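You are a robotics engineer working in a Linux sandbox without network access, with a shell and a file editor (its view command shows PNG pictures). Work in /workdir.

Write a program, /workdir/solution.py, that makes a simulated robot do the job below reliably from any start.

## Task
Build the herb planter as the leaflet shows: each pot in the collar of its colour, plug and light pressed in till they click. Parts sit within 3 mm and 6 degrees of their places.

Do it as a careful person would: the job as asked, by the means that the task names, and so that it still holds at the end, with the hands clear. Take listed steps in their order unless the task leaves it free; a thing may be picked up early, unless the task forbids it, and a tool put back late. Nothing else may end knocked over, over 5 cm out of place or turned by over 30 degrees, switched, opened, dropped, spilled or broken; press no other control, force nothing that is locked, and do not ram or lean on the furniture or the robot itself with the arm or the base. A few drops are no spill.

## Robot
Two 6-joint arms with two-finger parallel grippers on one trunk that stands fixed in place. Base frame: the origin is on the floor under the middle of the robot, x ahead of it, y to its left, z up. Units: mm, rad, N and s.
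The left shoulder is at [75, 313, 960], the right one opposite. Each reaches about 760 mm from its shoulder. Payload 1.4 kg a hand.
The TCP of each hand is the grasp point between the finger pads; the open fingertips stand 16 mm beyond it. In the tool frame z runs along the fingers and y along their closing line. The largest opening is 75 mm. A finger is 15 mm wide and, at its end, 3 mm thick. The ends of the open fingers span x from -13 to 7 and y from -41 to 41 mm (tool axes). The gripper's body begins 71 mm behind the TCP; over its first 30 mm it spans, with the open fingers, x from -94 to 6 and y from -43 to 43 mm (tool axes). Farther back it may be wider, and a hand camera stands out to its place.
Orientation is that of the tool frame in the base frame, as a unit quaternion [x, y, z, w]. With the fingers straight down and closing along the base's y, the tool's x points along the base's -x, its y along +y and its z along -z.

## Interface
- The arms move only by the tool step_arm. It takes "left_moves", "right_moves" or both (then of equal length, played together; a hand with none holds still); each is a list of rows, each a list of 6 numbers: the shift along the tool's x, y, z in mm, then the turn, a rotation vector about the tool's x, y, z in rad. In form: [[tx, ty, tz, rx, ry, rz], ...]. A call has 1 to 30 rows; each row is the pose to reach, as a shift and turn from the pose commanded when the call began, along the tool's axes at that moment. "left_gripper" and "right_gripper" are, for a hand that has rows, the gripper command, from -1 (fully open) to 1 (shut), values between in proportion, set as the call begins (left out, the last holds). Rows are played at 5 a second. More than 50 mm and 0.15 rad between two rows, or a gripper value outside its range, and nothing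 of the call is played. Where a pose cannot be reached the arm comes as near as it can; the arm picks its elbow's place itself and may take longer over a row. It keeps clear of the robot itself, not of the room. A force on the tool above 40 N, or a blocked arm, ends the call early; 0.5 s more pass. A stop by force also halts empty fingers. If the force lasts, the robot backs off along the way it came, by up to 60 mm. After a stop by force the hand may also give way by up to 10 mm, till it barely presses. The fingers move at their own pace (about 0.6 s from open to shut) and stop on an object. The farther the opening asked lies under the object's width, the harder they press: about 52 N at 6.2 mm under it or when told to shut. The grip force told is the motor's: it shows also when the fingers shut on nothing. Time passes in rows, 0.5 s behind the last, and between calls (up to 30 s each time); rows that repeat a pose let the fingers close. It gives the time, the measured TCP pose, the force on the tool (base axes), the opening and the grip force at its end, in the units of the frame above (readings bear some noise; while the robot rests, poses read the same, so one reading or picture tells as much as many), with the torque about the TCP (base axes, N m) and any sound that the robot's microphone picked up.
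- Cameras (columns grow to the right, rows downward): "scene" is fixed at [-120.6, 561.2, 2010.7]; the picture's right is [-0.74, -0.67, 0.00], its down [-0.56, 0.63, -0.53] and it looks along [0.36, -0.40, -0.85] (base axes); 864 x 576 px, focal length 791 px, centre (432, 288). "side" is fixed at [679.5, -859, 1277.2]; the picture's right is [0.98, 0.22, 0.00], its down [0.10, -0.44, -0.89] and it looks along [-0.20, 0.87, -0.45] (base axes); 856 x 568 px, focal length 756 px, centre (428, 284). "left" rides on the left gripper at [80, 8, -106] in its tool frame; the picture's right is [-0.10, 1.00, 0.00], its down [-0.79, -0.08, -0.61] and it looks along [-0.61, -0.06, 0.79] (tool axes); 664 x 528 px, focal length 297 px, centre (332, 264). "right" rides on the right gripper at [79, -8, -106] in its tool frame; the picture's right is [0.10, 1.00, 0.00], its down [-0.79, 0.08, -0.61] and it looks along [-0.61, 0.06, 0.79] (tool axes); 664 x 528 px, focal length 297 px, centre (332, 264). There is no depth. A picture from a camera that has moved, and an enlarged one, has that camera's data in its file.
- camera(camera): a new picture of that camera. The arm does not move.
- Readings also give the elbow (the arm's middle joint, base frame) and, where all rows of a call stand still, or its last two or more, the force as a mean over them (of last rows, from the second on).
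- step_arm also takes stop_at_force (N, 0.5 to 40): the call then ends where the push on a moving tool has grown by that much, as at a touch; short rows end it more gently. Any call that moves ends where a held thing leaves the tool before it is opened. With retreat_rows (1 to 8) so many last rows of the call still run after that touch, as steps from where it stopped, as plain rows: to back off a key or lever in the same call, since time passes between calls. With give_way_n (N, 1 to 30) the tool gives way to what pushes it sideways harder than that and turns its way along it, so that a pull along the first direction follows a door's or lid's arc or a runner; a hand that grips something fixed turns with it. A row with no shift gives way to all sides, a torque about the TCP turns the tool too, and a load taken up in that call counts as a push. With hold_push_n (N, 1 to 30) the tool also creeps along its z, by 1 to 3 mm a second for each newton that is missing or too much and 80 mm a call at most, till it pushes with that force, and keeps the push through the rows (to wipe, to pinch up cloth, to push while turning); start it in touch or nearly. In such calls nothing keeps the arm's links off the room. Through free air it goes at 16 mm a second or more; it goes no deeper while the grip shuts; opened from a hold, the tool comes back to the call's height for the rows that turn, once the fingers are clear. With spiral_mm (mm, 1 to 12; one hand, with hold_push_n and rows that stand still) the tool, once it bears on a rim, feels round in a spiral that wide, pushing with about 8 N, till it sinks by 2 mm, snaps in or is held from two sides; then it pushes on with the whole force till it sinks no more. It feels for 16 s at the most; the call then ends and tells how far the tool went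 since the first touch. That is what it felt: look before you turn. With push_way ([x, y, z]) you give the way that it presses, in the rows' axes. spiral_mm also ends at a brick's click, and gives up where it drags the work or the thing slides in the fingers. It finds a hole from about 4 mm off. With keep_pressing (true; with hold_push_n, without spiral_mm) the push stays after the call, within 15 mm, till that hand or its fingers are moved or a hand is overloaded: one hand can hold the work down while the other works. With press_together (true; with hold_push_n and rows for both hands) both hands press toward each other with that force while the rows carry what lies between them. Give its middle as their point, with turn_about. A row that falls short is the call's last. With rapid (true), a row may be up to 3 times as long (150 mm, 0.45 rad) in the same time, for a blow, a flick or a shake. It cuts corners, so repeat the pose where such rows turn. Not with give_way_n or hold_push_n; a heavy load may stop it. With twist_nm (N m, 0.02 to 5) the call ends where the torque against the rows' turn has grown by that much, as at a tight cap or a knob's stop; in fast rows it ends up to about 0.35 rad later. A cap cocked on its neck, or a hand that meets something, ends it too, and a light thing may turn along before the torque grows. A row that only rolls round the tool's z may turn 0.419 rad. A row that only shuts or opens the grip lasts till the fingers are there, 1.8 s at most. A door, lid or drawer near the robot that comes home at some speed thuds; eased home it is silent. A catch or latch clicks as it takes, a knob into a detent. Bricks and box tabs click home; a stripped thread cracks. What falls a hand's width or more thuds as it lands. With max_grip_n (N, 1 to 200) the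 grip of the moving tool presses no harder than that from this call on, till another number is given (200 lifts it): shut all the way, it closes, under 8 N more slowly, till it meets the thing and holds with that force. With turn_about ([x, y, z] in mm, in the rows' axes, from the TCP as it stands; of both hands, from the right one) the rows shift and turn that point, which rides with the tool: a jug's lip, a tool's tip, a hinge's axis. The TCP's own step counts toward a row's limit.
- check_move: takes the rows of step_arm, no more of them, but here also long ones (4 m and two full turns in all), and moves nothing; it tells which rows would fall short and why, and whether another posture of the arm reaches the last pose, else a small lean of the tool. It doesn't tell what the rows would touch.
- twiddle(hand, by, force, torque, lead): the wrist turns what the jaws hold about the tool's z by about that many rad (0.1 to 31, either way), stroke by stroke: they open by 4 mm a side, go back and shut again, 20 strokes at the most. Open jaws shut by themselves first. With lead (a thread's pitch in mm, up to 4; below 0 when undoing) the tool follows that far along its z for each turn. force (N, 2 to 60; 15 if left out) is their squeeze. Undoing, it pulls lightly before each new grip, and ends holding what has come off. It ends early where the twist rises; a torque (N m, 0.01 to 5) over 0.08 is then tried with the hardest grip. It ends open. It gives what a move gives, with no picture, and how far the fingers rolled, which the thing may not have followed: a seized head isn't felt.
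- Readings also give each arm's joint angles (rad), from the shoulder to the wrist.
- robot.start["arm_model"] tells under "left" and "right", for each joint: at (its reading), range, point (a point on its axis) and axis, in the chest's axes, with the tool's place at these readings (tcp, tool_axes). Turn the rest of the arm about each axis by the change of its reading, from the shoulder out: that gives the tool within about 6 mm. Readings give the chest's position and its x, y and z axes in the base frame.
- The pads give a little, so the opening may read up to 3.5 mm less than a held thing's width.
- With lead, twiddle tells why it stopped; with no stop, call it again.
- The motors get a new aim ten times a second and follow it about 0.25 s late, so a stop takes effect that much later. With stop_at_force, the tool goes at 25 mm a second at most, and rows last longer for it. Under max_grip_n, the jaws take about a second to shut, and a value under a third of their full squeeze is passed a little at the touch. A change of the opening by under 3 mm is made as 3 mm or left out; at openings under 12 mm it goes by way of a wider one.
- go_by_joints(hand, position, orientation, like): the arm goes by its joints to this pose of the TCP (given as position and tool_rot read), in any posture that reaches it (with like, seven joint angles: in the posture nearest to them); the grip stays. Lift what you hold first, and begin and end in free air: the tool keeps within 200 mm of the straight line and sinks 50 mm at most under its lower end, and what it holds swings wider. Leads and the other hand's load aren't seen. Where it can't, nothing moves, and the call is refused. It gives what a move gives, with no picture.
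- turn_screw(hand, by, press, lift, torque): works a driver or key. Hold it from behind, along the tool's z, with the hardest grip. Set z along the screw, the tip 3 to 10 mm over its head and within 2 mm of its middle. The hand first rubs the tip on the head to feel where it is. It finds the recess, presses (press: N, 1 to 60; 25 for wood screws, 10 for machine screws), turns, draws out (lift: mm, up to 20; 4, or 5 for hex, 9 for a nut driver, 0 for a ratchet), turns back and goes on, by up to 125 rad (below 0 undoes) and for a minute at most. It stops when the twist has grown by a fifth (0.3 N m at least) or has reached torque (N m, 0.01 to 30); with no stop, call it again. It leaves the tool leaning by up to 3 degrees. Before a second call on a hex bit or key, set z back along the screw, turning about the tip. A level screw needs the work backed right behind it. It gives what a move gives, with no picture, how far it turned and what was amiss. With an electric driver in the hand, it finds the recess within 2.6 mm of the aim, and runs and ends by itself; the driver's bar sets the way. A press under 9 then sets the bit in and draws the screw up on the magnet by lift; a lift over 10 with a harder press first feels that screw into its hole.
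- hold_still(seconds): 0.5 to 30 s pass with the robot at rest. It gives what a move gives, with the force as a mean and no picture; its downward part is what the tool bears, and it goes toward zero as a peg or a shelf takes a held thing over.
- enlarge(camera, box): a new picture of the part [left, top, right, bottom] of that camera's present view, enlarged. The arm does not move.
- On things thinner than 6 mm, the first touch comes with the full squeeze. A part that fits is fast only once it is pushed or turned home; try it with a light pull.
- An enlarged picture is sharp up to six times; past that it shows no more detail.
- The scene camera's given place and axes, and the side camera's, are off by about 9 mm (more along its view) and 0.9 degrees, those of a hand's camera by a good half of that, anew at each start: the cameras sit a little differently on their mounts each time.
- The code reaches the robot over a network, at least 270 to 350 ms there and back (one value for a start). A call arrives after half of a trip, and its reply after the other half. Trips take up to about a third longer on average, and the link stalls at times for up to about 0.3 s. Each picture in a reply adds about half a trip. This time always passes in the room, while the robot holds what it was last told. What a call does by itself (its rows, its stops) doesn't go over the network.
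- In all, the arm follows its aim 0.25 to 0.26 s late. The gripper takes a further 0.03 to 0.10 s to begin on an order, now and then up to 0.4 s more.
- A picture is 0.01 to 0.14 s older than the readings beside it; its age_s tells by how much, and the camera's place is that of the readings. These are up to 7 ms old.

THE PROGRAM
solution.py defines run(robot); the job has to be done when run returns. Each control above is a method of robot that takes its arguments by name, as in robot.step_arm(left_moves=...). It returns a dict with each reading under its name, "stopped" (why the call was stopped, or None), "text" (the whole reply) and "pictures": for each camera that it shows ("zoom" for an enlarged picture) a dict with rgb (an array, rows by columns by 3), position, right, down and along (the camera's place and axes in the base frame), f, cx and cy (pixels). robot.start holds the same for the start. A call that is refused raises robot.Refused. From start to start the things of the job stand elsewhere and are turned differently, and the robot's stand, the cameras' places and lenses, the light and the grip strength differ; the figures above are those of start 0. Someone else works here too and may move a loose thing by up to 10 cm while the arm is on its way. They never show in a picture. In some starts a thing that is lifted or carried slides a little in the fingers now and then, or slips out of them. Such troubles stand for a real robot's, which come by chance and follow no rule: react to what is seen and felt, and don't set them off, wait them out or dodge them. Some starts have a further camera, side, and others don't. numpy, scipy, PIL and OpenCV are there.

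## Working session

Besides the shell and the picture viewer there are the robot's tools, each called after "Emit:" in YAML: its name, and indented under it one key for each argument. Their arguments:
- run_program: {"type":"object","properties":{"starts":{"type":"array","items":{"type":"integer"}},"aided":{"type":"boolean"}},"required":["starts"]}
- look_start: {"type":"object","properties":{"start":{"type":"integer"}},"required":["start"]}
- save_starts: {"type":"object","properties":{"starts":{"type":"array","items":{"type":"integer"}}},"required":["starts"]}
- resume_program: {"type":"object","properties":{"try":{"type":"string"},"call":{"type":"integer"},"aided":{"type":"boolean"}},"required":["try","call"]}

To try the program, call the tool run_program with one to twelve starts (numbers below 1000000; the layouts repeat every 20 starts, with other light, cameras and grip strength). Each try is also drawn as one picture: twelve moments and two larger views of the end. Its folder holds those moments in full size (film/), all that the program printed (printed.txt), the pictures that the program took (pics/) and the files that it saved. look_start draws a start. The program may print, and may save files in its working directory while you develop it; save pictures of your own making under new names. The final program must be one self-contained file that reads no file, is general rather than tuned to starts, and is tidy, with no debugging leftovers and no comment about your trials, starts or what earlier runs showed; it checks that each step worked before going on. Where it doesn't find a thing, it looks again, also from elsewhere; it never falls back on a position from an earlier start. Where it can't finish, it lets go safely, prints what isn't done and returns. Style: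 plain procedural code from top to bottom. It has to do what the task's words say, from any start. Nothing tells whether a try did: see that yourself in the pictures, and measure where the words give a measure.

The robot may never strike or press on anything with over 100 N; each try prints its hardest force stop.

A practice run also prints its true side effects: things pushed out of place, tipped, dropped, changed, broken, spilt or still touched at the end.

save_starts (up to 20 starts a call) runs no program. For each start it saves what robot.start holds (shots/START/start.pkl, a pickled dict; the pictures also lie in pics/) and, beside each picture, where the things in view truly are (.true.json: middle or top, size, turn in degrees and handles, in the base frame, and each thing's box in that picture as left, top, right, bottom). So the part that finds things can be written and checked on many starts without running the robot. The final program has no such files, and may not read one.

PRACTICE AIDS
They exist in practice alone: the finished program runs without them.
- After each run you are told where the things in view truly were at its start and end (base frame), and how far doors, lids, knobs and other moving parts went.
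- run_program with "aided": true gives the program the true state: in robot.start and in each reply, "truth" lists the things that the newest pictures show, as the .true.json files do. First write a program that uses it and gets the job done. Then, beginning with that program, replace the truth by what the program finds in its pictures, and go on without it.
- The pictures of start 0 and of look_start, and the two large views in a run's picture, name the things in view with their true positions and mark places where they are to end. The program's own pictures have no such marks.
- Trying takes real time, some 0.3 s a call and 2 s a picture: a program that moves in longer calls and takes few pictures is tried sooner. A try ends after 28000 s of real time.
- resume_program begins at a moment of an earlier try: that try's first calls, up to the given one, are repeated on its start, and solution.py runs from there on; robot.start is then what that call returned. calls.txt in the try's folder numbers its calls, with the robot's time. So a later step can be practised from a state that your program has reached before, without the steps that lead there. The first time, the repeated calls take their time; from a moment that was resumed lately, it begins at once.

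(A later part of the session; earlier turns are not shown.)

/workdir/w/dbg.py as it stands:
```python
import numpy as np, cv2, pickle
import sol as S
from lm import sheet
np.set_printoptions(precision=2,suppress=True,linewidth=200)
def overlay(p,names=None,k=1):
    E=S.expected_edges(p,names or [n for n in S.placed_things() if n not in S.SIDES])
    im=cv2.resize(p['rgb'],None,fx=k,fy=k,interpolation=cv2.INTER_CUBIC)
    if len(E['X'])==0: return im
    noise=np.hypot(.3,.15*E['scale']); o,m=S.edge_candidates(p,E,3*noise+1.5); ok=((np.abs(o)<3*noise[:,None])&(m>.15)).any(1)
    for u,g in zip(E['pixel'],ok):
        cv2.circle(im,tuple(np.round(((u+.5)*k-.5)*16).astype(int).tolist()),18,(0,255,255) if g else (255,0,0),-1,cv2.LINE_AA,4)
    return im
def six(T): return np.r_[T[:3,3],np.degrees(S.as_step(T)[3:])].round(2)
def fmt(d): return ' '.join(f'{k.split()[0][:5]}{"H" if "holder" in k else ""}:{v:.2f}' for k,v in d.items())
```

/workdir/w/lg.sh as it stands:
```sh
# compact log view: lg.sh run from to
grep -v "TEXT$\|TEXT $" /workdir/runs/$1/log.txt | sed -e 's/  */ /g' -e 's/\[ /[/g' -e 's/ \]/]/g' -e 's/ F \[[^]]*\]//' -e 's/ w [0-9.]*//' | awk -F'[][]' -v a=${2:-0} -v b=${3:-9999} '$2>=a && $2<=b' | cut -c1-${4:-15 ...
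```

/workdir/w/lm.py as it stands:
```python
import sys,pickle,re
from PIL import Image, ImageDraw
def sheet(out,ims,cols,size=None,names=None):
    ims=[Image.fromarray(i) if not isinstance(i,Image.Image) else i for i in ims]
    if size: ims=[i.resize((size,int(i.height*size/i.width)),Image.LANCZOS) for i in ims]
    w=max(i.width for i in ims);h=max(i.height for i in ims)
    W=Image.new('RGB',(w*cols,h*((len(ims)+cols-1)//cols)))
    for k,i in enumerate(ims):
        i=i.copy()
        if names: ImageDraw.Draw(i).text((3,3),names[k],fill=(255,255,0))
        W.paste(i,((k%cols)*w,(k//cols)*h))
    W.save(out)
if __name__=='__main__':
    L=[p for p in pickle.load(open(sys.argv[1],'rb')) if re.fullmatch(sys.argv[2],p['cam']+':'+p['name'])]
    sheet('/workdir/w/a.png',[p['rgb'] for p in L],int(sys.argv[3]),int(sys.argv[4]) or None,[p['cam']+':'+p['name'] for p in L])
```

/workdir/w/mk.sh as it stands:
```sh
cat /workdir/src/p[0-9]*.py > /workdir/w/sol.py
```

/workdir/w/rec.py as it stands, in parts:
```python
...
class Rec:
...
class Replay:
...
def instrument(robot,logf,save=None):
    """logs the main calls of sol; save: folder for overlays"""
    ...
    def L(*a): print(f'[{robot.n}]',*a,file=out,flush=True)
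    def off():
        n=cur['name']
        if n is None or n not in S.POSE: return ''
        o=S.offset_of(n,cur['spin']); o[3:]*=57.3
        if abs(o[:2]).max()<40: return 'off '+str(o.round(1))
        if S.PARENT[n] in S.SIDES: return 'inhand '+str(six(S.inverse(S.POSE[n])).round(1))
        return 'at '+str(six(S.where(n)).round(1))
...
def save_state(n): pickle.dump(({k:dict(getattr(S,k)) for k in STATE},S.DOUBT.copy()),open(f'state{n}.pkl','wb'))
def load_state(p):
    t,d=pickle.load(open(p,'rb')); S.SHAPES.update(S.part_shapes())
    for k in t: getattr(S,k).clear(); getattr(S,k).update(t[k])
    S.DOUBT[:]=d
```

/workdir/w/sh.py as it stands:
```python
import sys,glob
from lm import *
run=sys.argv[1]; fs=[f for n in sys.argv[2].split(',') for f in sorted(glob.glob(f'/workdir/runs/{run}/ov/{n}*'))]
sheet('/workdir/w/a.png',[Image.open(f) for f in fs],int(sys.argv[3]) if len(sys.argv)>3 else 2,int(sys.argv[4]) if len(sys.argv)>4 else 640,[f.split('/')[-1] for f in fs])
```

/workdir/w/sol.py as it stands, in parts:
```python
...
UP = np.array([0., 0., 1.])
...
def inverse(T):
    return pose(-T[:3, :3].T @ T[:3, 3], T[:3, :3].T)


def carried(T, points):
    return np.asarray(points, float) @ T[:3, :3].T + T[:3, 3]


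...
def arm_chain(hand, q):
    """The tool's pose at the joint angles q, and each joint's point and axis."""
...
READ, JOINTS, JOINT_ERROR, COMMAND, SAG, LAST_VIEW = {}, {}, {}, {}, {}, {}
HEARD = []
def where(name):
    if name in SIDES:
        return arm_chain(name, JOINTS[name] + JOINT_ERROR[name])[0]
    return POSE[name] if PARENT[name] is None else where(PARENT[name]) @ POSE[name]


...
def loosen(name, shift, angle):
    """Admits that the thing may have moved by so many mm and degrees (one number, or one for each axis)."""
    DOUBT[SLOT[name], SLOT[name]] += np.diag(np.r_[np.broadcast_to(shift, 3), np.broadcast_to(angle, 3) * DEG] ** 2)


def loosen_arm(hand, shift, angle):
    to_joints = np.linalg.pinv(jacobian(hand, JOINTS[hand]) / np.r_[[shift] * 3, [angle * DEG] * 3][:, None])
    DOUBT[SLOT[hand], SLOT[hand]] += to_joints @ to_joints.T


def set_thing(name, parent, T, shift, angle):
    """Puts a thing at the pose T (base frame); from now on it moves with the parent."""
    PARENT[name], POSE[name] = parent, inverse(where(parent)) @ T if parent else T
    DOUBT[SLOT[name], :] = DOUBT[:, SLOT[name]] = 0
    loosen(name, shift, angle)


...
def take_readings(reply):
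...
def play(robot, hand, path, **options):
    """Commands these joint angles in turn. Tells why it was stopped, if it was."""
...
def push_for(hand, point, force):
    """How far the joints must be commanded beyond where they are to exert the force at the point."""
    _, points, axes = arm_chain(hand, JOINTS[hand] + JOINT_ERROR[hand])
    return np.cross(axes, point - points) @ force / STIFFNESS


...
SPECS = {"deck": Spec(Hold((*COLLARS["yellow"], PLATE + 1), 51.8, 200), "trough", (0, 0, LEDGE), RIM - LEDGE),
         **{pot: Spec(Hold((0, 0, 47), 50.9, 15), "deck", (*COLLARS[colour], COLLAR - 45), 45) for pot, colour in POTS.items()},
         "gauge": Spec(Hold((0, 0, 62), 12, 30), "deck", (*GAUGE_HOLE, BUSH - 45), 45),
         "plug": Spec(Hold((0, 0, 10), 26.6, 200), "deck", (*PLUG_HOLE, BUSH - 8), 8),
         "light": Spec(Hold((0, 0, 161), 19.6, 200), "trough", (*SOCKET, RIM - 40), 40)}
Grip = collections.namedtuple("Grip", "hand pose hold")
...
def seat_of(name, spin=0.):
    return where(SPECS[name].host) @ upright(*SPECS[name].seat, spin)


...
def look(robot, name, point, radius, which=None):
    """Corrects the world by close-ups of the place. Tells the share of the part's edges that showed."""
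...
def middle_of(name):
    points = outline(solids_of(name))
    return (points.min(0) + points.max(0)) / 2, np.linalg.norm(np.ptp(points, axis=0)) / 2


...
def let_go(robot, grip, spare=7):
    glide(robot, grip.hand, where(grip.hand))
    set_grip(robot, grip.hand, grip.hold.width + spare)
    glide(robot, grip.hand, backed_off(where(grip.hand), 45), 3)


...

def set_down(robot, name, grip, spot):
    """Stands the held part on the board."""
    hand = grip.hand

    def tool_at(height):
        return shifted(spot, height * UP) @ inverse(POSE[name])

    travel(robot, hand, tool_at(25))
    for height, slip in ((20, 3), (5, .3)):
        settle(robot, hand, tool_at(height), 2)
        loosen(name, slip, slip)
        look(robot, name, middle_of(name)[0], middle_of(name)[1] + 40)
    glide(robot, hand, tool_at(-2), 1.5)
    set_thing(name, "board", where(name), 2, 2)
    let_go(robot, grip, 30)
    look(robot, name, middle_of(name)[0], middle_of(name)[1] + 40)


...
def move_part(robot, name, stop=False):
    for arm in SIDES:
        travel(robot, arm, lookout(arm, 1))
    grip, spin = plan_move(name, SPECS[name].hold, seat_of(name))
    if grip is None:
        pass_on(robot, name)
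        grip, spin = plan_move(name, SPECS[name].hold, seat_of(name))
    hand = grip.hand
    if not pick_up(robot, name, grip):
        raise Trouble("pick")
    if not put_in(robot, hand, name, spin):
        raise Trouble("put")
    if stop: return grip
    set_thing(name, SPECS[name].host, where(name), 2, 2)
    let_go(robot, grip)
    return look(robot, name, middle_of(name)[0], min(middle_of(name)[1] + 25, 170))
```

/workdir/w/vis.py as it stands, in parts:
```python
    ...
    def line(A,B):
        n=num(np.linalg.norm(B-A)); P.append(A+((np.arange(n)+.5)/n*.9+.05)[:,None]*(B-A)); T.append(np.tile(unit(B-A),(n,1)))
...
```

Emit:
resume_program:
  try: "019_start1"
  call: 417

```text
start 1: the program ran to its end; ended at 1024 s after 11 calls; force stops 0; side effects: hp plug is still touched; picture: runs/020_start1/film.png
truly, at the start (base frame, mm): pot deck middle [550.0, 175.0, 780.0], turned 0.0 degrees; basil net pot middle [430.0, -400.0, 791.0], turned -90.0 degrees; thyme net pot middle [425.0, 280.0, 791.0], turned -90.0 degrees; chive net pot middle [430.0, -315.0, 791.0], turned -90.0 degrees; parsley net pot middle [510.0, 280.0, 791.0], turned -90.0 degrees; water gauge middle [585.0, 280.0, 806.0], turned -90.0 degrees; filler plug middle [505.0, -320.0, 772.0], turned -90.0 degrees; planter light middle [597.0, -360.0, 851.0], turned -90.0 degrees
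truly, at the end (base frame, mm): pot deck middle [580.0, -70.0, 830.0], turned -90.0 degrees; basil net pot middle [579.0, 54.0, 822.0], turned 0.0 degrees; thyme net pot middle [579.0, -11.0, 822.0], turned -91.0 degrees; chive net pot middle [580.0, -75.0, 822.0], turned -45.0 degrees; parsley net pot middle [580.0, -141.0, 822.0], turned -112.0 degrees; water gauge middle [601.0, -203.0, 831.0], turned -150.0 degrees; filler plug middle [560.0, -203.0, 835.0], turned -90.0 degrees; planter light middle [597.0, -360.0, 851.0], turned -90.0 degrees; herb trough middle [590.0, -70.0, 796.0], turned -90.0 degrees; planter board middle [550.0, -70.0, 778.0], turned -90.0 degrees; planter leaflet middle [825.0, -70.0, 883.0], turned -90.0 degrees; bean jug middle [970.0, -371.0, 792.0], turned -90.0 degrees
truly, parts that move: nutcracker lever turns from -95 (shut) to 0 (open) degrees: -95 at the start, -95 to -95 on the way, -95 at the end
```

```bash
cd /workdir; sh w/lg.sh 020_start1 330 999 200; tail -3 runs/019_start1/calls.txt | cut -c1-200
```

```text
[418] 5 None [-0.7 0. -1.1] [0.0, 0.4, 3.8] off [-0.6 1. -0.8 0.6 -0.3 -0.2]
[419] 10 None [-1.1 -1.1 -1.5] [-1.2, -0.4, 7.8] off [0.6 0.6 -1.2 0.5 -0.4 -0.3]
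[420] 15 None [-2.9 -0.4 -3.4] [1.1, 0.5, 15.8] off [-0. -1.3 -3. 0.3 -0.4 -0.2]
[421] TEXT heard: snap
[421] 20 None [-4.8 -0.9 -5.5] [1.1, 0.2, 18.0] off [0.5 -3.4 -5.2 -0.1 -0.6 -0.1]
[422] 25 None [-7.1 -1.1 -8.9] [-2.9, -1.6, 22.1] off [0.7 -6.1 -8.7 -0.9 -0.6 -0.]
[423] TEXT stops so far: 1
[423] TEXT stopped in row 4 (right hand): the arm was blocked; the commanded pose is now the measured one
[423] 30 stopped in row 4 (right hand): the arm was blocked; the commanded pose is now the measured one [0. -1. -2.] [-1.0, -1.3, 4.2] off [0.5 1.9 -1.6 0.8 -0.4 -0.3]
[424] TEXT stops so far: 1
[428] fit leriscsi deck:0.76 plug:0.82 off [0.4 1.8 -0.6 3.7 -0.3 -0.1] dL [-0.5 0.6 -0.2] dR [-0.3 -0.7 -1.2]
415 1007.5 s enlarge
416 1008.0 s enlarge
417 1008.5 s enlarge
```

```bash
cd /workdir; cat > solution.py <<'E'
import sys; sys.path.insert(0,'/workdir/w')
from rec import *
from sol import *
def run(robot):
    robot=Rec(robot); load_state('/workdir/runs/019_start1/state417.pkl'); robot.n=417; L,cur,off,wrap=instrument(robot,'log.txt','ov'); cur['name']='plug'
    h='right'; q=JOINTS[h]-SAG[h]; pt=where('plug')[:3,3]; T0=where(h)
    for F,n in ((10,8),(20,12),(30,12),(30,25)):
        way=(-UP@where(h)[:3,:3]).tolist()
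        take_readings(robot.step_arm(right_moves=[[0]*6]*n,hold_push_n=F,push_way=way,keep_pressing=True))
        L(F,(where(h)[:3,3]-T0[:3,3]).round(1),READ[h+'_contact_force'],off(),[l for l in READ['text'].split('\n') if not l.startswith(('left','right_','chest','right joints'))])
    loosen('plug',1.5,1.5); loosen_arm(h,6,2); loosen('trough',(1,1,0),(0,0,.3)); S.look(robot,'plug',pt+10*UP,50)
    take_readings(robot.step_arm(right_moves=[[0]*6]*4)); L((where(h)[:3,3]-T0[:3,3]).round(1),READ[h+'_contact_force'],[l for l in READ['text'].split('\n') if not l.startswith(('left','right_','chest','right joints'))])
E
```

```text
(no output)
```

Emit:
resume_program:
  try: "019_start1"
  call: 417

```text
start 1: the program ran to its end; ended at 1029 s after 9 calls; force stops 0; side effects: hp plug is still touched; picture: runs/021_start1/film.png
truly, at the start (base frame, mm): pot deck middle [550.0, 175.0, 780.0], turned 0.0 degrees; basil net pot middle [430.0, -400.0, 791.0], turned -90.0 degrees; thyme net pot middle [425.0, 280.0, 791.0], turned -90.0 degrees; chive net pot middle [430.0, -315.0, 791.0], turned -90.0 degrees; parsley net pot middle [510.0, 280.0, 791.0], turned -90.0 degrees; water gauge middle [585.0, 280.0, 806.0], turned -90.0 degrees; filler plug middle [505.0, -320.0, 772.0], turned -90.0 degrees; planter light middle [597.0, -360.0, 851.0], turned -90.0 degrees
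truly, at the end (base frame, mm): pot deck middle [581.0, -70.0, 830.0], turned -90.0 degrees; basil net pot middle [581.0, 55.0, 822.0], turned 0.0 degrees; thyme net pot middle [580.0, -10.0, 822.0], turned -91.0 degrees; chive net pot middle [581.0, -75.0, 822.0], turned -45.0 degrees; parsley net pot middle [581.0, -141.0, 822.0], turned -112.0 degrees; water gauge middle [602.0, -203.0, 831.0], turned -150.0 degrees; filler plug middle [562.0, -203.0, 835.0], turned -90.0 degrees; planter light middle [597.0, -360.0, 851.0], turned -90.0 degrees; herb trough middle [591.0, -70.0, 796.0], turned -90.0 degrees; planter board middle [550.0, -70.0, 778.0], turned -90.0 degrees; planter leaflet middle [825.0, -70.0, 883.0], turned -90.0 degrees; bean jug middle [970.0, -371.0, 792.0], turned -90.0 degrees
```

```bash
cd /workdir; cat runs/021_start1/log.txt; cd w;  python sh.py 021_start1 425_0,425_3 2 560
```

```text
[418] 10 [ 1.3 -0.7 -0.7] [0.2, 0.6, 10.8] off [ 0.1  3.5 -0.3  1.4 -0.2 -0.3] ['clock: 1011.1']
[419] 20 [ 1.  -1.3 -3. ] [-6.2, -1.8, 19.2] off [ 0.7  3.5 -2.4  2.1 -0.2 -0.3] ['clock: 1014.3', 'heard: snap']
[420] 30 [ 0.8 -1.7 -6.6] [-15.0, -2.2, 28.3] off [ 1.1  3.6 -6.   2.8 -0.2 -0.2] ['clock: 1017.6']
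[421] 30 [  0.3  -1.3 -10.5] [-17.1, -3.0, 31.1] off [ 0.8  3.  -9.9  2.7 -0.4 -0.2] ['clock: 1023.4']
[425]  fit leriscsi deck:0.63 plug:0.66 off [ 0.2  2.4 -5.9  4.9  0.3  0.6]  dL [-0.7 -0.  -0.5] dR [-2.7  0.4 -2.3]
[426] [ 2.2 -1.  -6.7] [-18.3, -2.8, 31.8] ['clock: 1029.2']
```

View /workdir/w/a.png

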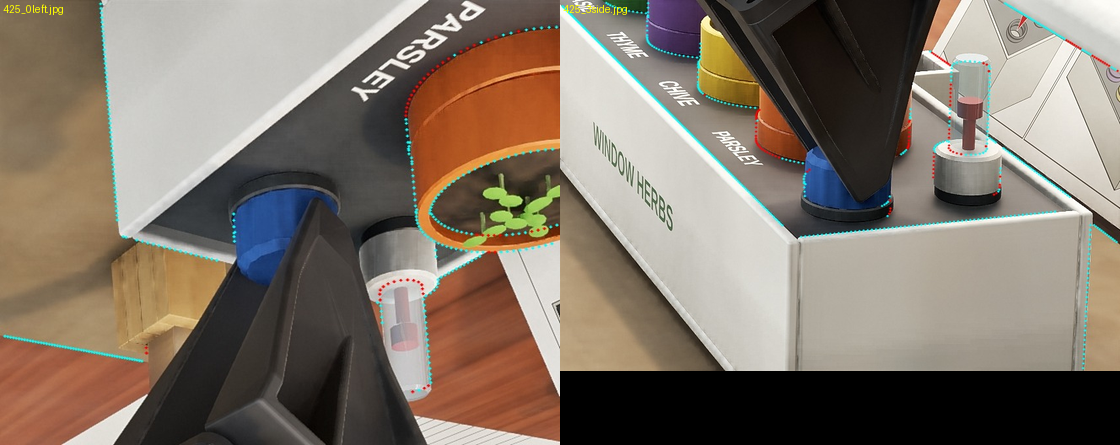

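```bash
cd /workdir; python - <<'E'
def sub(p,*pairs):
    s=open(p).read()
    for a,b in pairs:
        assert s.count(a)==1,(p,a,s.count(a)); s=s.replace(a,b)
    open(p,'w').write(s)
sub('src/p6_steps.py',('def set_down(','''def press_home(robot, hand, point):
    """Presses straight down at the point, harder and harder, till it clicks. Tells whether it did."""
    heard, start = len(HEARD), COMMAND[hand]
    for force in (8, 13, 18, 22, 26):
        goal = JOINTS[hand] - SAG[hand] + push_for(hand, point, -force * UP)
        if play(robot, hand, [*np.linspace(COMMAND[hand], goal, 4)[1:], goal]) or clicked(heard):
            break
    rest = JOINTS[hand] - SAG[hand]
    play(robot, hand, np.linspace(COMMAND[hand], rest, 6)[1:])
    return clicked(heard)


def clicked(since):
    return any(line.startswith("heard") and ("snap" in line or "click" in line)
               for text in HEARD[since:] for line in text.splitlines())


def set_down('''),('''    if stop: return grip
''','''    if stop: return grip
    if name in ("plug", "light"):
        press_home(robot, hand, where(name)[:3, 3])
'''))
E
sh w/mk.sh
cat > solution.py <<'E'
import sys; sys.path.insert(0,'/workdir/w')
from rec import *
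from sol import *
def run(robot):
    robot=Rec(robot); load_state('/workdir/runs/019_start1/state417.pkl'); robot.n=417; L,cur,off,wrap=instrument(robot,'log.txt','ov'); cur['name']=name='plug'
    try:
        L(S.press_home(robot,'right',where(name)[:3,3]))
        set_thing(name,'deck',seat_of(name),1,2); S.let_go(robot,Grip('right',None,SPECS[name].hold)); S.look(robot,name,middle_of(name)[0],60)
        L('STATE',robot.n); save_state(robot.n)
        S.move_part(robot,'light',True)
        L('STATE',robot.n); save_state(robot.n)
    except S.Trouble as e: print(e)
E
```

```text
(no output)
```

Emit:
resume_program:
  try: "019_start1"
  call: 417

```text
start 1: the program ran to its end; ended at 1149 s after 57 calls; force stops 0; side effects: hp lamp is still touched; picture: runs/022_start1/film.png
truly, at the start (base frame, mm): pot deck middle [550.0, 175.0, 780.0], turned 0.0 degrees; basil net pot middle [430.0, -400.0, 791.0], turned -90.0 degrees; thyme net pot middle [425.0, 280.0, 791.0], turned -90.0 degrees; chive net pot middle [430.0, -315.0, 791.0], turned -90.0 degrees; parsley net pot middle [510.0, 280.0, 791.0], turned -90.0 degrees; water gauge middle [585.0, 280.0, 806.0], turned -90.0 degrees; filler plug middle [505.0, -320.0, 772.0], turned -90.0 degrees; planter light middle [597.0, -360.0, 851.0], turned -90.0 degrees
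truly, at the end (base frame, mm): pot deck middle [580.0, -70.0, 830.0], turned -90.0 degrees; basil net pot middle [580.0, 55.0, 822.0], turned 0.0 degrees; thyme net pot middle [579.0, -10.0, 822.0], turned -91.0 degrees; chive net pot middle [580.0, -75.0, 822.0], turned -45.0 degrees; parsley net pot middle [580.0, -140.0, 822.0], turned -112.0 degrees; water gauge middle [601.0, -203.0, 831.0], turned -150.0 degrees; filler plug middle [560.0, -203.0, 835.0], turned -90.0 degrees; planter light middle [604.0, -70.0, 889.0], turned -90.0 degrees; herb trough middle [590.0, -70.0, 796.0], turned -90.0 degrees; planter board middle [550.0, -70.0, 778.0], turned -90.0 degrees; planter leaflet middle [825.0, -70.0, 883.0], turned -90.0 degrees; orange half middle [1025.0, -80.0, 785.0], turned 180.0 degrees; orange half middle [1025.0, 5.0, 785.0], turned 180.0 degrees
```

```bash
cd /workdir; sh w/lg.sh 022_start1 330 999 200
```

```text
[421] TEXT heard: snap
[422] True
[423] glide r miss [0.1 0.4 -0.7] 
[424] grip r (33.6,) 33.5 0.2
[425] glide r miss [0.5 0.5 -0.4] 
[429] fit leriscsi deck:0.66 plug:0.82 off [0.3 1.6 -0.2 2.3 -1. 0.] dL [-0.5 0. -0.1] dR [1.4 0.1 -1.4]
[429] STATE 429
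[430] travel l miss [1.8 1.6 -1.5] 
[431] travel r miss [1.8 -0.3 -0.4] 
[431] PLAN light right head -1 lean 57 spin 0
[432] grip r (37.6,) 37.5 0.0
[433] travel r miss [0.5 -2.4 10.6] 
[434] fit sc troug:0.83 light:0.91 at [636.3 -374.7 757.4 1.6 -2.1 -90.8] 
[435] glide r miss [0.2 -0.3 1.3] 
[437] settle r miss [0.1 -0.5 -0.3] 
[438] fit sc troug:0.83 light:0.91 at [636.4 -374.6 757.4 1.6 -2.1 -90.8] 
[439] glide r miss [-0.4 -0.3 2.4] 
[440] settle r miss [-0.6 -0.5 -0.1] 
[441] fit ri troug:0.36 light:0.47 at [636.3 -374.3 757.5 1.6 -2.1 -90.8] dR [-1. -2.2 -1.3]
[444] settle r miss [0.2 -0.6 -0.6] 
[445] grip r (0, 200) 19.5 54.1
[446] glide r miss [-5.7 1.9 -13.6] inhand [-0.2 -7.7 172.8 -94.1 94.3 48.8] 
[448] fit risc troug:0.76 light:0.80 inhand [0.1 -6.7 173.4 -94.9 94.4 48.] dR [-0. 0.6 0.]
[449] travel r miss [-2.6 -1.9 -2.7] off [2.7 -6.7 62.2 -1.4 -0.3 0.7] 
[450] travel l miss [-2. 3.6 3.5] 
[452] settle r miss [0. -0.1 -2.7] off [0.2 -1. 62.2 -0.4 -0. 0.1] 
[455] fit lescsi troug:0.92 light:0.92 off [-2.8 -1.9 59.7 -0.4 0.6 1.2] dL [0.5 1.9 2.3]
[457] settle r miss [0.4 0.2 -1.8] off [0.2 0.2 44.2 -0.1 -0.1 0.1] 
[460] fit lescsi troug:0.94 light:0.89 off [1.6 0.8 44.7 -0.1 -0.2 0.] dL [-0.1 0.4 -0.3]
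[462] settle r miss [-0.2 -0.2 1.6] off [0.2 0. 47.6 0. -0. -0.1] 
[465] fit lescsi troug:0.93 light:0.93 off [-0.6 -0.8 46.4 -0.1 -0.1 0.] dL [0.8 -0.3 0.2]
[467] feel_in r miss [-1.7 -1.2 -8.5] off [2. -5.6 30.9 -1.3 -0.3 0.1] 
[470] fit lescsi troug:0.95 light:0.96 off [0.5 -0.3 32.9 0.3 -0.3 0.2] dL [-1.1 0. -0.8]
[471] glide r miss [-0.4 -0.2 11.4] off [-0.5 1.7 8.5 0.7 0.2 0.3] 
[474] fit lescsi troug:0.95 light:0.95 off [-0.1 0.4 7.9 0.4 -0. 0.4] dL [0.6 -0.2 0.3]
[474] STATE 474
```

```bash
cd /workdir; cat > solution.py <<'E'
import sys; sys.path.insert(0,'/workdir/w')
from rec import *
from sol import *
def run(robot):
    robot=Rec(robot); load_state('/workdir/runs/022_start1/state474.pkl'); robot.n=474; L,cur,off,wrap=instrument(robot,'log.txt','ov'); cur['name']=name='light'
    h='right'; T0=where(h)
    for F in (4,8,12,16,20,24,27):
        goal=JOINTS[h]-SAG[h]+push_for(h,where(name)[:3,3],-F*UP)
        r=S.play(robot,h,[*np.linspace(COMMAND[h],goal,4)[1:],goal]); t=READ['text']
        L(F,r,(where(h)[:3,3]-T0[:3,3]).round(1),READ[h+'_contact_force'],off())
        loosen(name,1.5,1.5); loosen_arm(h,2,.5); loosen('trough',1,(1,.2,.3)); S.look(robot,name,carried(seat_of(name),(0,0,60)),110,['left','side','scene']); L('trough',six(where('trough')),six(inverse(where('board'))@where('trough')))
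        if r or 'heard' in t: break
    S.play(robot,h,np.linspace(COMMAND[h],JOINTS[h]-SAG[h],6)[1:]);L(READ[h+'_contact_force'])
    S.let_go(robot,Grip('right',None,SPECS[name].hold),20)
E
```

```text
(no output)
```

Emit:
resume_program:
  try: "022_start1"
  call: 474

```text
start 1: the program ran to its end; ended at 1182 s after 20 calls; force stops 0; side effects: none; picture: runs/023_start1/film.png
truly, at the start (base frame, mm): pot deck middle [550.0, 175.0, 780.0], turned 0.0 degrees; basil net pot middle [430.0, -400.0, 791.0], turned -90.0 degrees; thyme net pot middle [425.0, 280.0, 791.0], turned -90.0 degrees; chive net pot middle [430.0, -315.0, 791.0], turned -90.0 degrees; parsley net pot middle [510.0, 280.0, 791.0], turned -90.0 degrees; water gauge middle [585.0, 280.0, 806.0], turned -90.0 degrees; filler plug middle [505.0, -320.0, 772.0], turned -90.0 degrees; planter light middle [597.0, -360.0, 851.0], turned -90.0 degrees
truly, at the end (base frame, mm): pot deck middle [580.0, -70.0, 830.0], turned -90.0 degrees; basil net pot middle [580.0, 55.0, 822.0], turned 0.0 degrees; thyme net pot middle [579.0, -10.0, 822.0], turned -91.0 degrees; chive net pot middle [580.0, -75.0, 822.0], turned -45.0 degrees; parsley net pot middle [580.0, -140.0, 822.0], turned -112.0 degrees; water gauge middle [601.0, -203.0, 831.0], turned -150.0 degrees; filler plug middle [560.0, -203.0, 835.0], turned -90.0 degrees; planter light middle [605.0, -70.0, 888.0], turned -90.0 degrees; herb trough middle [590.0, -70.0, 796.0], turned -90.0 degrees; planter board middle [550.0, -70.0, 778.0], turned -90.0 degrees; planter leaflet middle [825.0, -70.0, 883.0], turned -90.0 degrees
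```

```bash
cd /workdir; cut -c1-200 runs/023_start1/log.txt
```

```text
[475] 4 None [-1.   1.3 -1.8] [2.3, 1.5, 4.2] off [-1.2 -1.2  6.1  0.2 -0.1  0.7]
[478]  fit lesisc troug:0.97 light:0.91 off [-0.4  0.4  7.1  0.4  0.1  0. ]  dL [0.  0.1 0.4]
[478] trough [583.13 -81.26 756.18   0.03  -0.03 -90.7 ] [-2.74 29.46  0.2   0.15 -0.04 -0.01]
[479] 8 None [-0.7  1.2 -2.1] [-3.6, -3.2, 4.4] off [-0.6 -0.6  6.5  0.2  0.   0.1]
[482]  fit lesisc troug:0.97 light:0.91 off [-0.3 -0.1  7.1  0.3  0.1 -0. ]  dL [0.  0.1 0.1]
[482] trough [583.16 -81.09 756.1    0.03  -0.05 -90.7 ] [-2.89 29.5   0.11  0.17 -0.05 -0.01]
[483] 12 None [-1.3  1.4 -3.4] [1.7, 1.8, 12.4] off [-0.6 -2.   5.4 -0.   0.1  0.1]
[486]  fit lesisc troug:0.97 light:0.89 off [-0.4 -0.1  6.8  0.3  0.2 -0.1]  dL [-0.  -0.  -0.2]
[486] trough [583.44 -80.83 755.93   0.02  -0.02 -90.68] [-3.15 29.78 -0.06  0.14 -0.04  0.01]
[487]   TEXT stops so far: 1
[487]   TEXT stopped in row 4 (right hand): the arm was blocked; the commanded pose is now the measured one
[487] 16 stopped in row 4 (right hand): the arm was blocked; the commanded pose is now the measured one [2.  0.9 0.8] [0.1, -0.4, 0.3] off [-0.2  4.6 10.3  1.1  0.3 -0.4]
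[490]  fit lesisc troug:0.97 light:0.92 off [-0.4  0.4  7.1  0.2  0.2 -0.1]  dL [-0.1  0.2  0.2]
[490] trough [583.2  -80.94 756.12   0.03  -0.05 -90.7 ] [-3.03 29.56  0.13  0.16 -0.05 -0.01]
[491]   TEXT stops so far: 1
[491] [1.5, 0.3, -0.3]
[492]   TEXT stops so far: 1
[492]  glide r miss [-0.5 -0.6 -1. ] F [-0.4, -0.4, -2.3] w 19.5 off [-0.5  0.1  7.3  0.2  0.2  0.2] 
[493]   TEXT stops so far: 1
[493]  grip r (39.6,) 39.5 0.0
[494]   TEXT stops so far: 1
[494]  glide r miss [-0.3 -0.2  2.2] F [1.9, 0.4, -0.5] w 39.5 off [ -1.9 -20.8  49.7   0.2   0.4   0.5] 
```

```bash
cd /workdir; cat > solution.py <<'E'
import sys; sys.path.insert(0,'/workdir/w')
from rec import *
from sol import *
def run(robot):
    robot=Rec(robot); load_state('/workdir/runs/022_start1/state474.pkl'); robot.n=474; L,cur,off,wrap=instrument(robot,'log.txt','ov'); cur['name']=name='light'
    h='right'; T0=where(h); q=JOINTS[h]-SAG[h]; pt=carried(where(name),(0,-10,0)); push=push_for(h,pt,-UP); L(push*25)
    for F in (10,14,18,22,26,30):
        goal=q+push*F; o={} if F<12 else dict(hold_push_n=F,keep_pressing=True,push_way=(-UP@arm_chain(h,COMMAND[h]+JOINT_ERROR[h])[0][:3,:3]).tolist())
        r=S.play(robot,h,[*np.linspace(COMMAND[h],goal,4)[1:],goal,goal,goal],**o); t=READ['text']
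        L(F,r,(where(h)[:3,3]-T0[:3,3]).round(1),READ[h+'_contact_force'],READ[h+'_torque'],off())
        loosen(name,1.5,1.5); loosen_arm(h,2,.5); loosen('trough',1,(1,.2,.3)); S.look(robot,name,carried(seat_of(name),(0,0,60)),110,['left','side']); L('trough',six(inverse(where('board'))@where('trough')))
        if r or 'heard' in t: break
    S.play(robot,h,np.linspace(COMMAND[h],q,6)[1:]);L(READ[h+'_contact_force'],(where(h)[:3,3]-T0[:3,3]).round(1))
    S.let_go(robot,Grip('right',None,SPECS[name].hold),20)
E
```

```text
(no output)
```

Emit:
resume_program:
  try: "022_start1"
  call: 474

```text
start 1: the program ran to its end; ended at 1175 s after 13 calls; force stops 0; side effects: none; picture: runs/024_start1/film.png
truly, at the start (base frame, mm): pot deck middle [550.0, 175.0, 780.0], turned 0.0 degrees; basil net pot middle [430.0, -400.0, 791.0], turned -90.0 degrees; thyme net pot middle [425.0, 280.0, 791.0], turned -90.0 degrees; chive net pot middle [430.0, -315.0, 791.0], turned -90.0 degrees; parsley net pot middle [510.0, 280.0, 791.0], turned -90.0 degrees; water gauge middle [585.0, 280.0, 806.0], turned -90.0 degrees; filler plug middle [505.0, -320.0, 772.0], turned -90.0 degrees; planter light middle [597.0, -360.0, 851.0], turned -90.0 degrees
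truly, at the end (base frame, mm): pot deck middle [580.0, -70.0, 830.0], turned -90.0 degrees; basil net pot middle [580.0, 55.0, 822.0], turned 0.0 degrees; thyme net pot middle [579.0, -10.0, 822.0], turned -91.0 degrees; chive net pot middle [580.0, -75.0, 822.0], turned -45.0 degrees; parsley net pot middle [580.0, -140.0, 822.0], turned -112.0 degrees; water gauge middle [601.0, -203.0, 831.0], turned -150.0 degrees; filler plug middle [560.0, -203.0, 835.0], turned -90.0 degrees; planter light middle [605.0, -71.0, 888.0], turned -90.0 degrees; herb trough middle [590.0, -70.0, 796.0], turned -90.0 degrees; planter board middle [550.0, -70.0, 778.0], turned -90.0 degrees; planter leaflet middle [825.0, -70.0, 883.0], turned -90.0 degrees
```

```bash
cd /workdir; grep -v "so far" runs/024_start1/log.txt | cut -c1-200
```

```text
[474] [ 0.    0.19  0.13  0.34  0.07 -0.  ]
[475] 10 None [-1.8  1.  -3.7] [3.0, 1.9, 9.0] [0.05, 0.32, 0.0] off [-0.7 -2.9  4.2 -0.1 -0.1  0.6]
[477]  fit lesi troug:0.95 light:0.91 off [-0.2 -0.   6.8  0.3  0.1 -0.2]  dL [-0.   0.1 -0. ]
[477] trough [-3.23 29.19  0.49  0.13  0.    0.04]
[478] 14 None [-0.6  1.1 -3.9] [3.7, 0.9, 14.9] [-0.06, 0.41, 0.03] off [-0.5  0.1  5.2  0.4  0.2 -0. ]
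[480]  fit lesi troug:0.96 light:0.91 off [-0.4  0.1  6.7  0.2  0.2 -0.2]  dL [-0.   0.   0.1]
[480] trough [-3.34 29.25  0.37  0.13  0.    0.04]
[481]   TEXT stopped in row 6 (right hand): the arm was blocked; the commanded pose is now the measured one
[481] 18 stopped in row 6 (right hand): the arm was blocked; the commanded pose is now the measured one [2.5 1.1 0.9] [0.2, 1.0, 2.8] [0.02, 0.11, 0.03] off [-1.2  7.2 10.7  1.5  0.4 -0.4]
[483]  fit lesi troug:0.96 light:0.92 off [-0.3  0.5  6.9 -0.   0.2 -0.1]  dL [0.  0.  0.1]
[483] trough [-3.43 29.2   0.4   0.11 -0.    0.05]
[484] [-6.3, -3.0, -3.6] [ 0.1 -1.2  2.5]
[485]  glide r miss [ 0.2 -0.3 -3.3] F [2.7, 2.0, -0.9] w 19.5 off [ 1.4  0.3  8.1 -0.4  0.4 -0.2] 
[486]  grip r (39.6,) 39.5 0.1
[487]  glide r miss [ 0.5 -1.8  0.4] F [5.6, 2.7, 1.5] w 39.5 off [  2.9 -20.1  49.2  -0.6   0.4  -0.3] 
```

```bash
cd /workdir; python - <<'E'
s=open('solution.py').read()
s=s.replace("goal=q+push*F; o={} if F<12 else","goal=q+push*min(F,10); o={} if F<12 else").replace("goal,goal,goal]","*[goal]*8]")
open('solution.py','w').write(s)
E
```

```text
(no output)
```

Emit:
resume_program:
  try: "022_start1"
  call: 474

```text
start 1: the program ran to its end; ended at 1177 s after 13 calls; force stops 0; side effects: none; picture: runs/025_start1/film.png
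truly, at the start (base frame, mm): pot deck middle [550.0, 175.0, 780.0], turned 0.0 degrees; basil net pot middle [430.0, -400.0, 791.0], turned -90.0 degrees; thyme net pot middle [425.0, 280.0, 791.0], turned -90.0 degrees; chive net pot middle [430.0, -315.0, 791.0], turned -90.0 degrees; parsley net pot middle [510.0, 280.0, 791.0], turned -90.0 degrees; water gauge middle [585.0, 280.0, 806.0], turned -90.0 degrees; filler plug middle [505.0, -320.0, 772.0], turned -90.0 degrees; planter light middle [597.0, -360.0, 851.0], turned -90.0 degrees
truly, at the end (base frame, mm): pot deck middle [580.0, -70.0, 830.0], turned -90.0 degrees; basil net pot middle [580.0, 55.0, 822.0], turned 0.0 degrees; thyme net pot middle [580.0, -10.0, 822.0], turned -91.0 degrees; chive net pot middle [580.0, -75.0, 822.0], turned -45.0 degrees; parsley net pot middle [580.0, -140.0, 822.0], turned -112.0 degrees; water gauge middle [601.0, -203.0, 831.0], turned -150.0 degrees; filler plug middle [561.0, -203.0, 835.0], turned -90.0 degrees; planter light middle [605.0, -70.0, 888.0], turned -90.0 degrees; herb trough middle [590.0, -70.0, 796.0], turned -90.0 degrees; planter board middle [550.0, -70.0, 778.0], turned -90.0 degrees; planter leaflet middle [825.0, -70.0, 883.0], turned -90.0 degrees
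```

```bash
cd /workdir; grep -v "so far" runs/025_start1/log.txt | cut -c1-200
```

```text
[474] [ 0.    0.19  0.13  0.34  0.07 -0.  ]
[475] 10 None [-1.6  1.1 -4. ] [-0.6, -0.2, 8.4] [0.03, 0.21, -0.01] off [-0.7 -2.9  3.9 -0.2 -0.2  0.6]
[477]  fit lesi troug:0.96 light:0.91 off [-0.1 -0.1  6.9  0.3  0.1 -0.2]  dL [-0.   0.1 -0. ]
[477] trough [-3.28 29.15  0.5   0.13  0.01  0.04]
[478] 14 None [ 1.   1.  -3.7] [0.6, -0.3, 12.4] [-0.1, 0.38, 0.02] off [-1.   4.   5.6  1.2  0.4 -0.2]
[480]  fit lesi troug:0.96 light:0.93 off [-0.4  0.5  6.8  0.   0.2 -0.2]  dL [ 0.7 -0.2  0.5]
[480] trough [-3.08 29.45  0.24  0.13 -0.02  0.03]
[481]   TEXT stopped in row 11 (right hand): the arm was blocked; the commanded pose is now the measured one
[481] 18 stopped in row 11 (right hand): the arm was blocked; the commanded pose is now the measured one [ 9.7  1.  -0.4] [-0.2, 0.7, 2.3] [0.08, 0.1, 0.04] off [-1.6 23.3 10.5  4.2  0.5 -0.8]
[483]  fit lesi troug:0.70 light:0.26 off [ 1.1 21.3 12.8  5.6  0.5  0.6]  dL [-0.8  0.3 -0.1]
[483] trough [-2.98 29.7   1.94 -2.22 -0.03  0.01]
[484] [-11.6, -6.1, -5.1] [ 3.7 -2.3 10.3]
[485]  glide r miss [ 0.6 -0.8 -0.6] F [-2.0, -0.4, -2.5] w 19.5 off [ 2.7  7.5 21.3  2.9  0.8  0.8] 
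[486]  grip r (39.6,) 39.5 0.1
[487]  glide r miss [ 1.8 -1.   3.8] F [7.7, 3.7, 2.1] w 39.5 off [  0.7 -11.6  65.2   3.5   1.6   0.9] 
```

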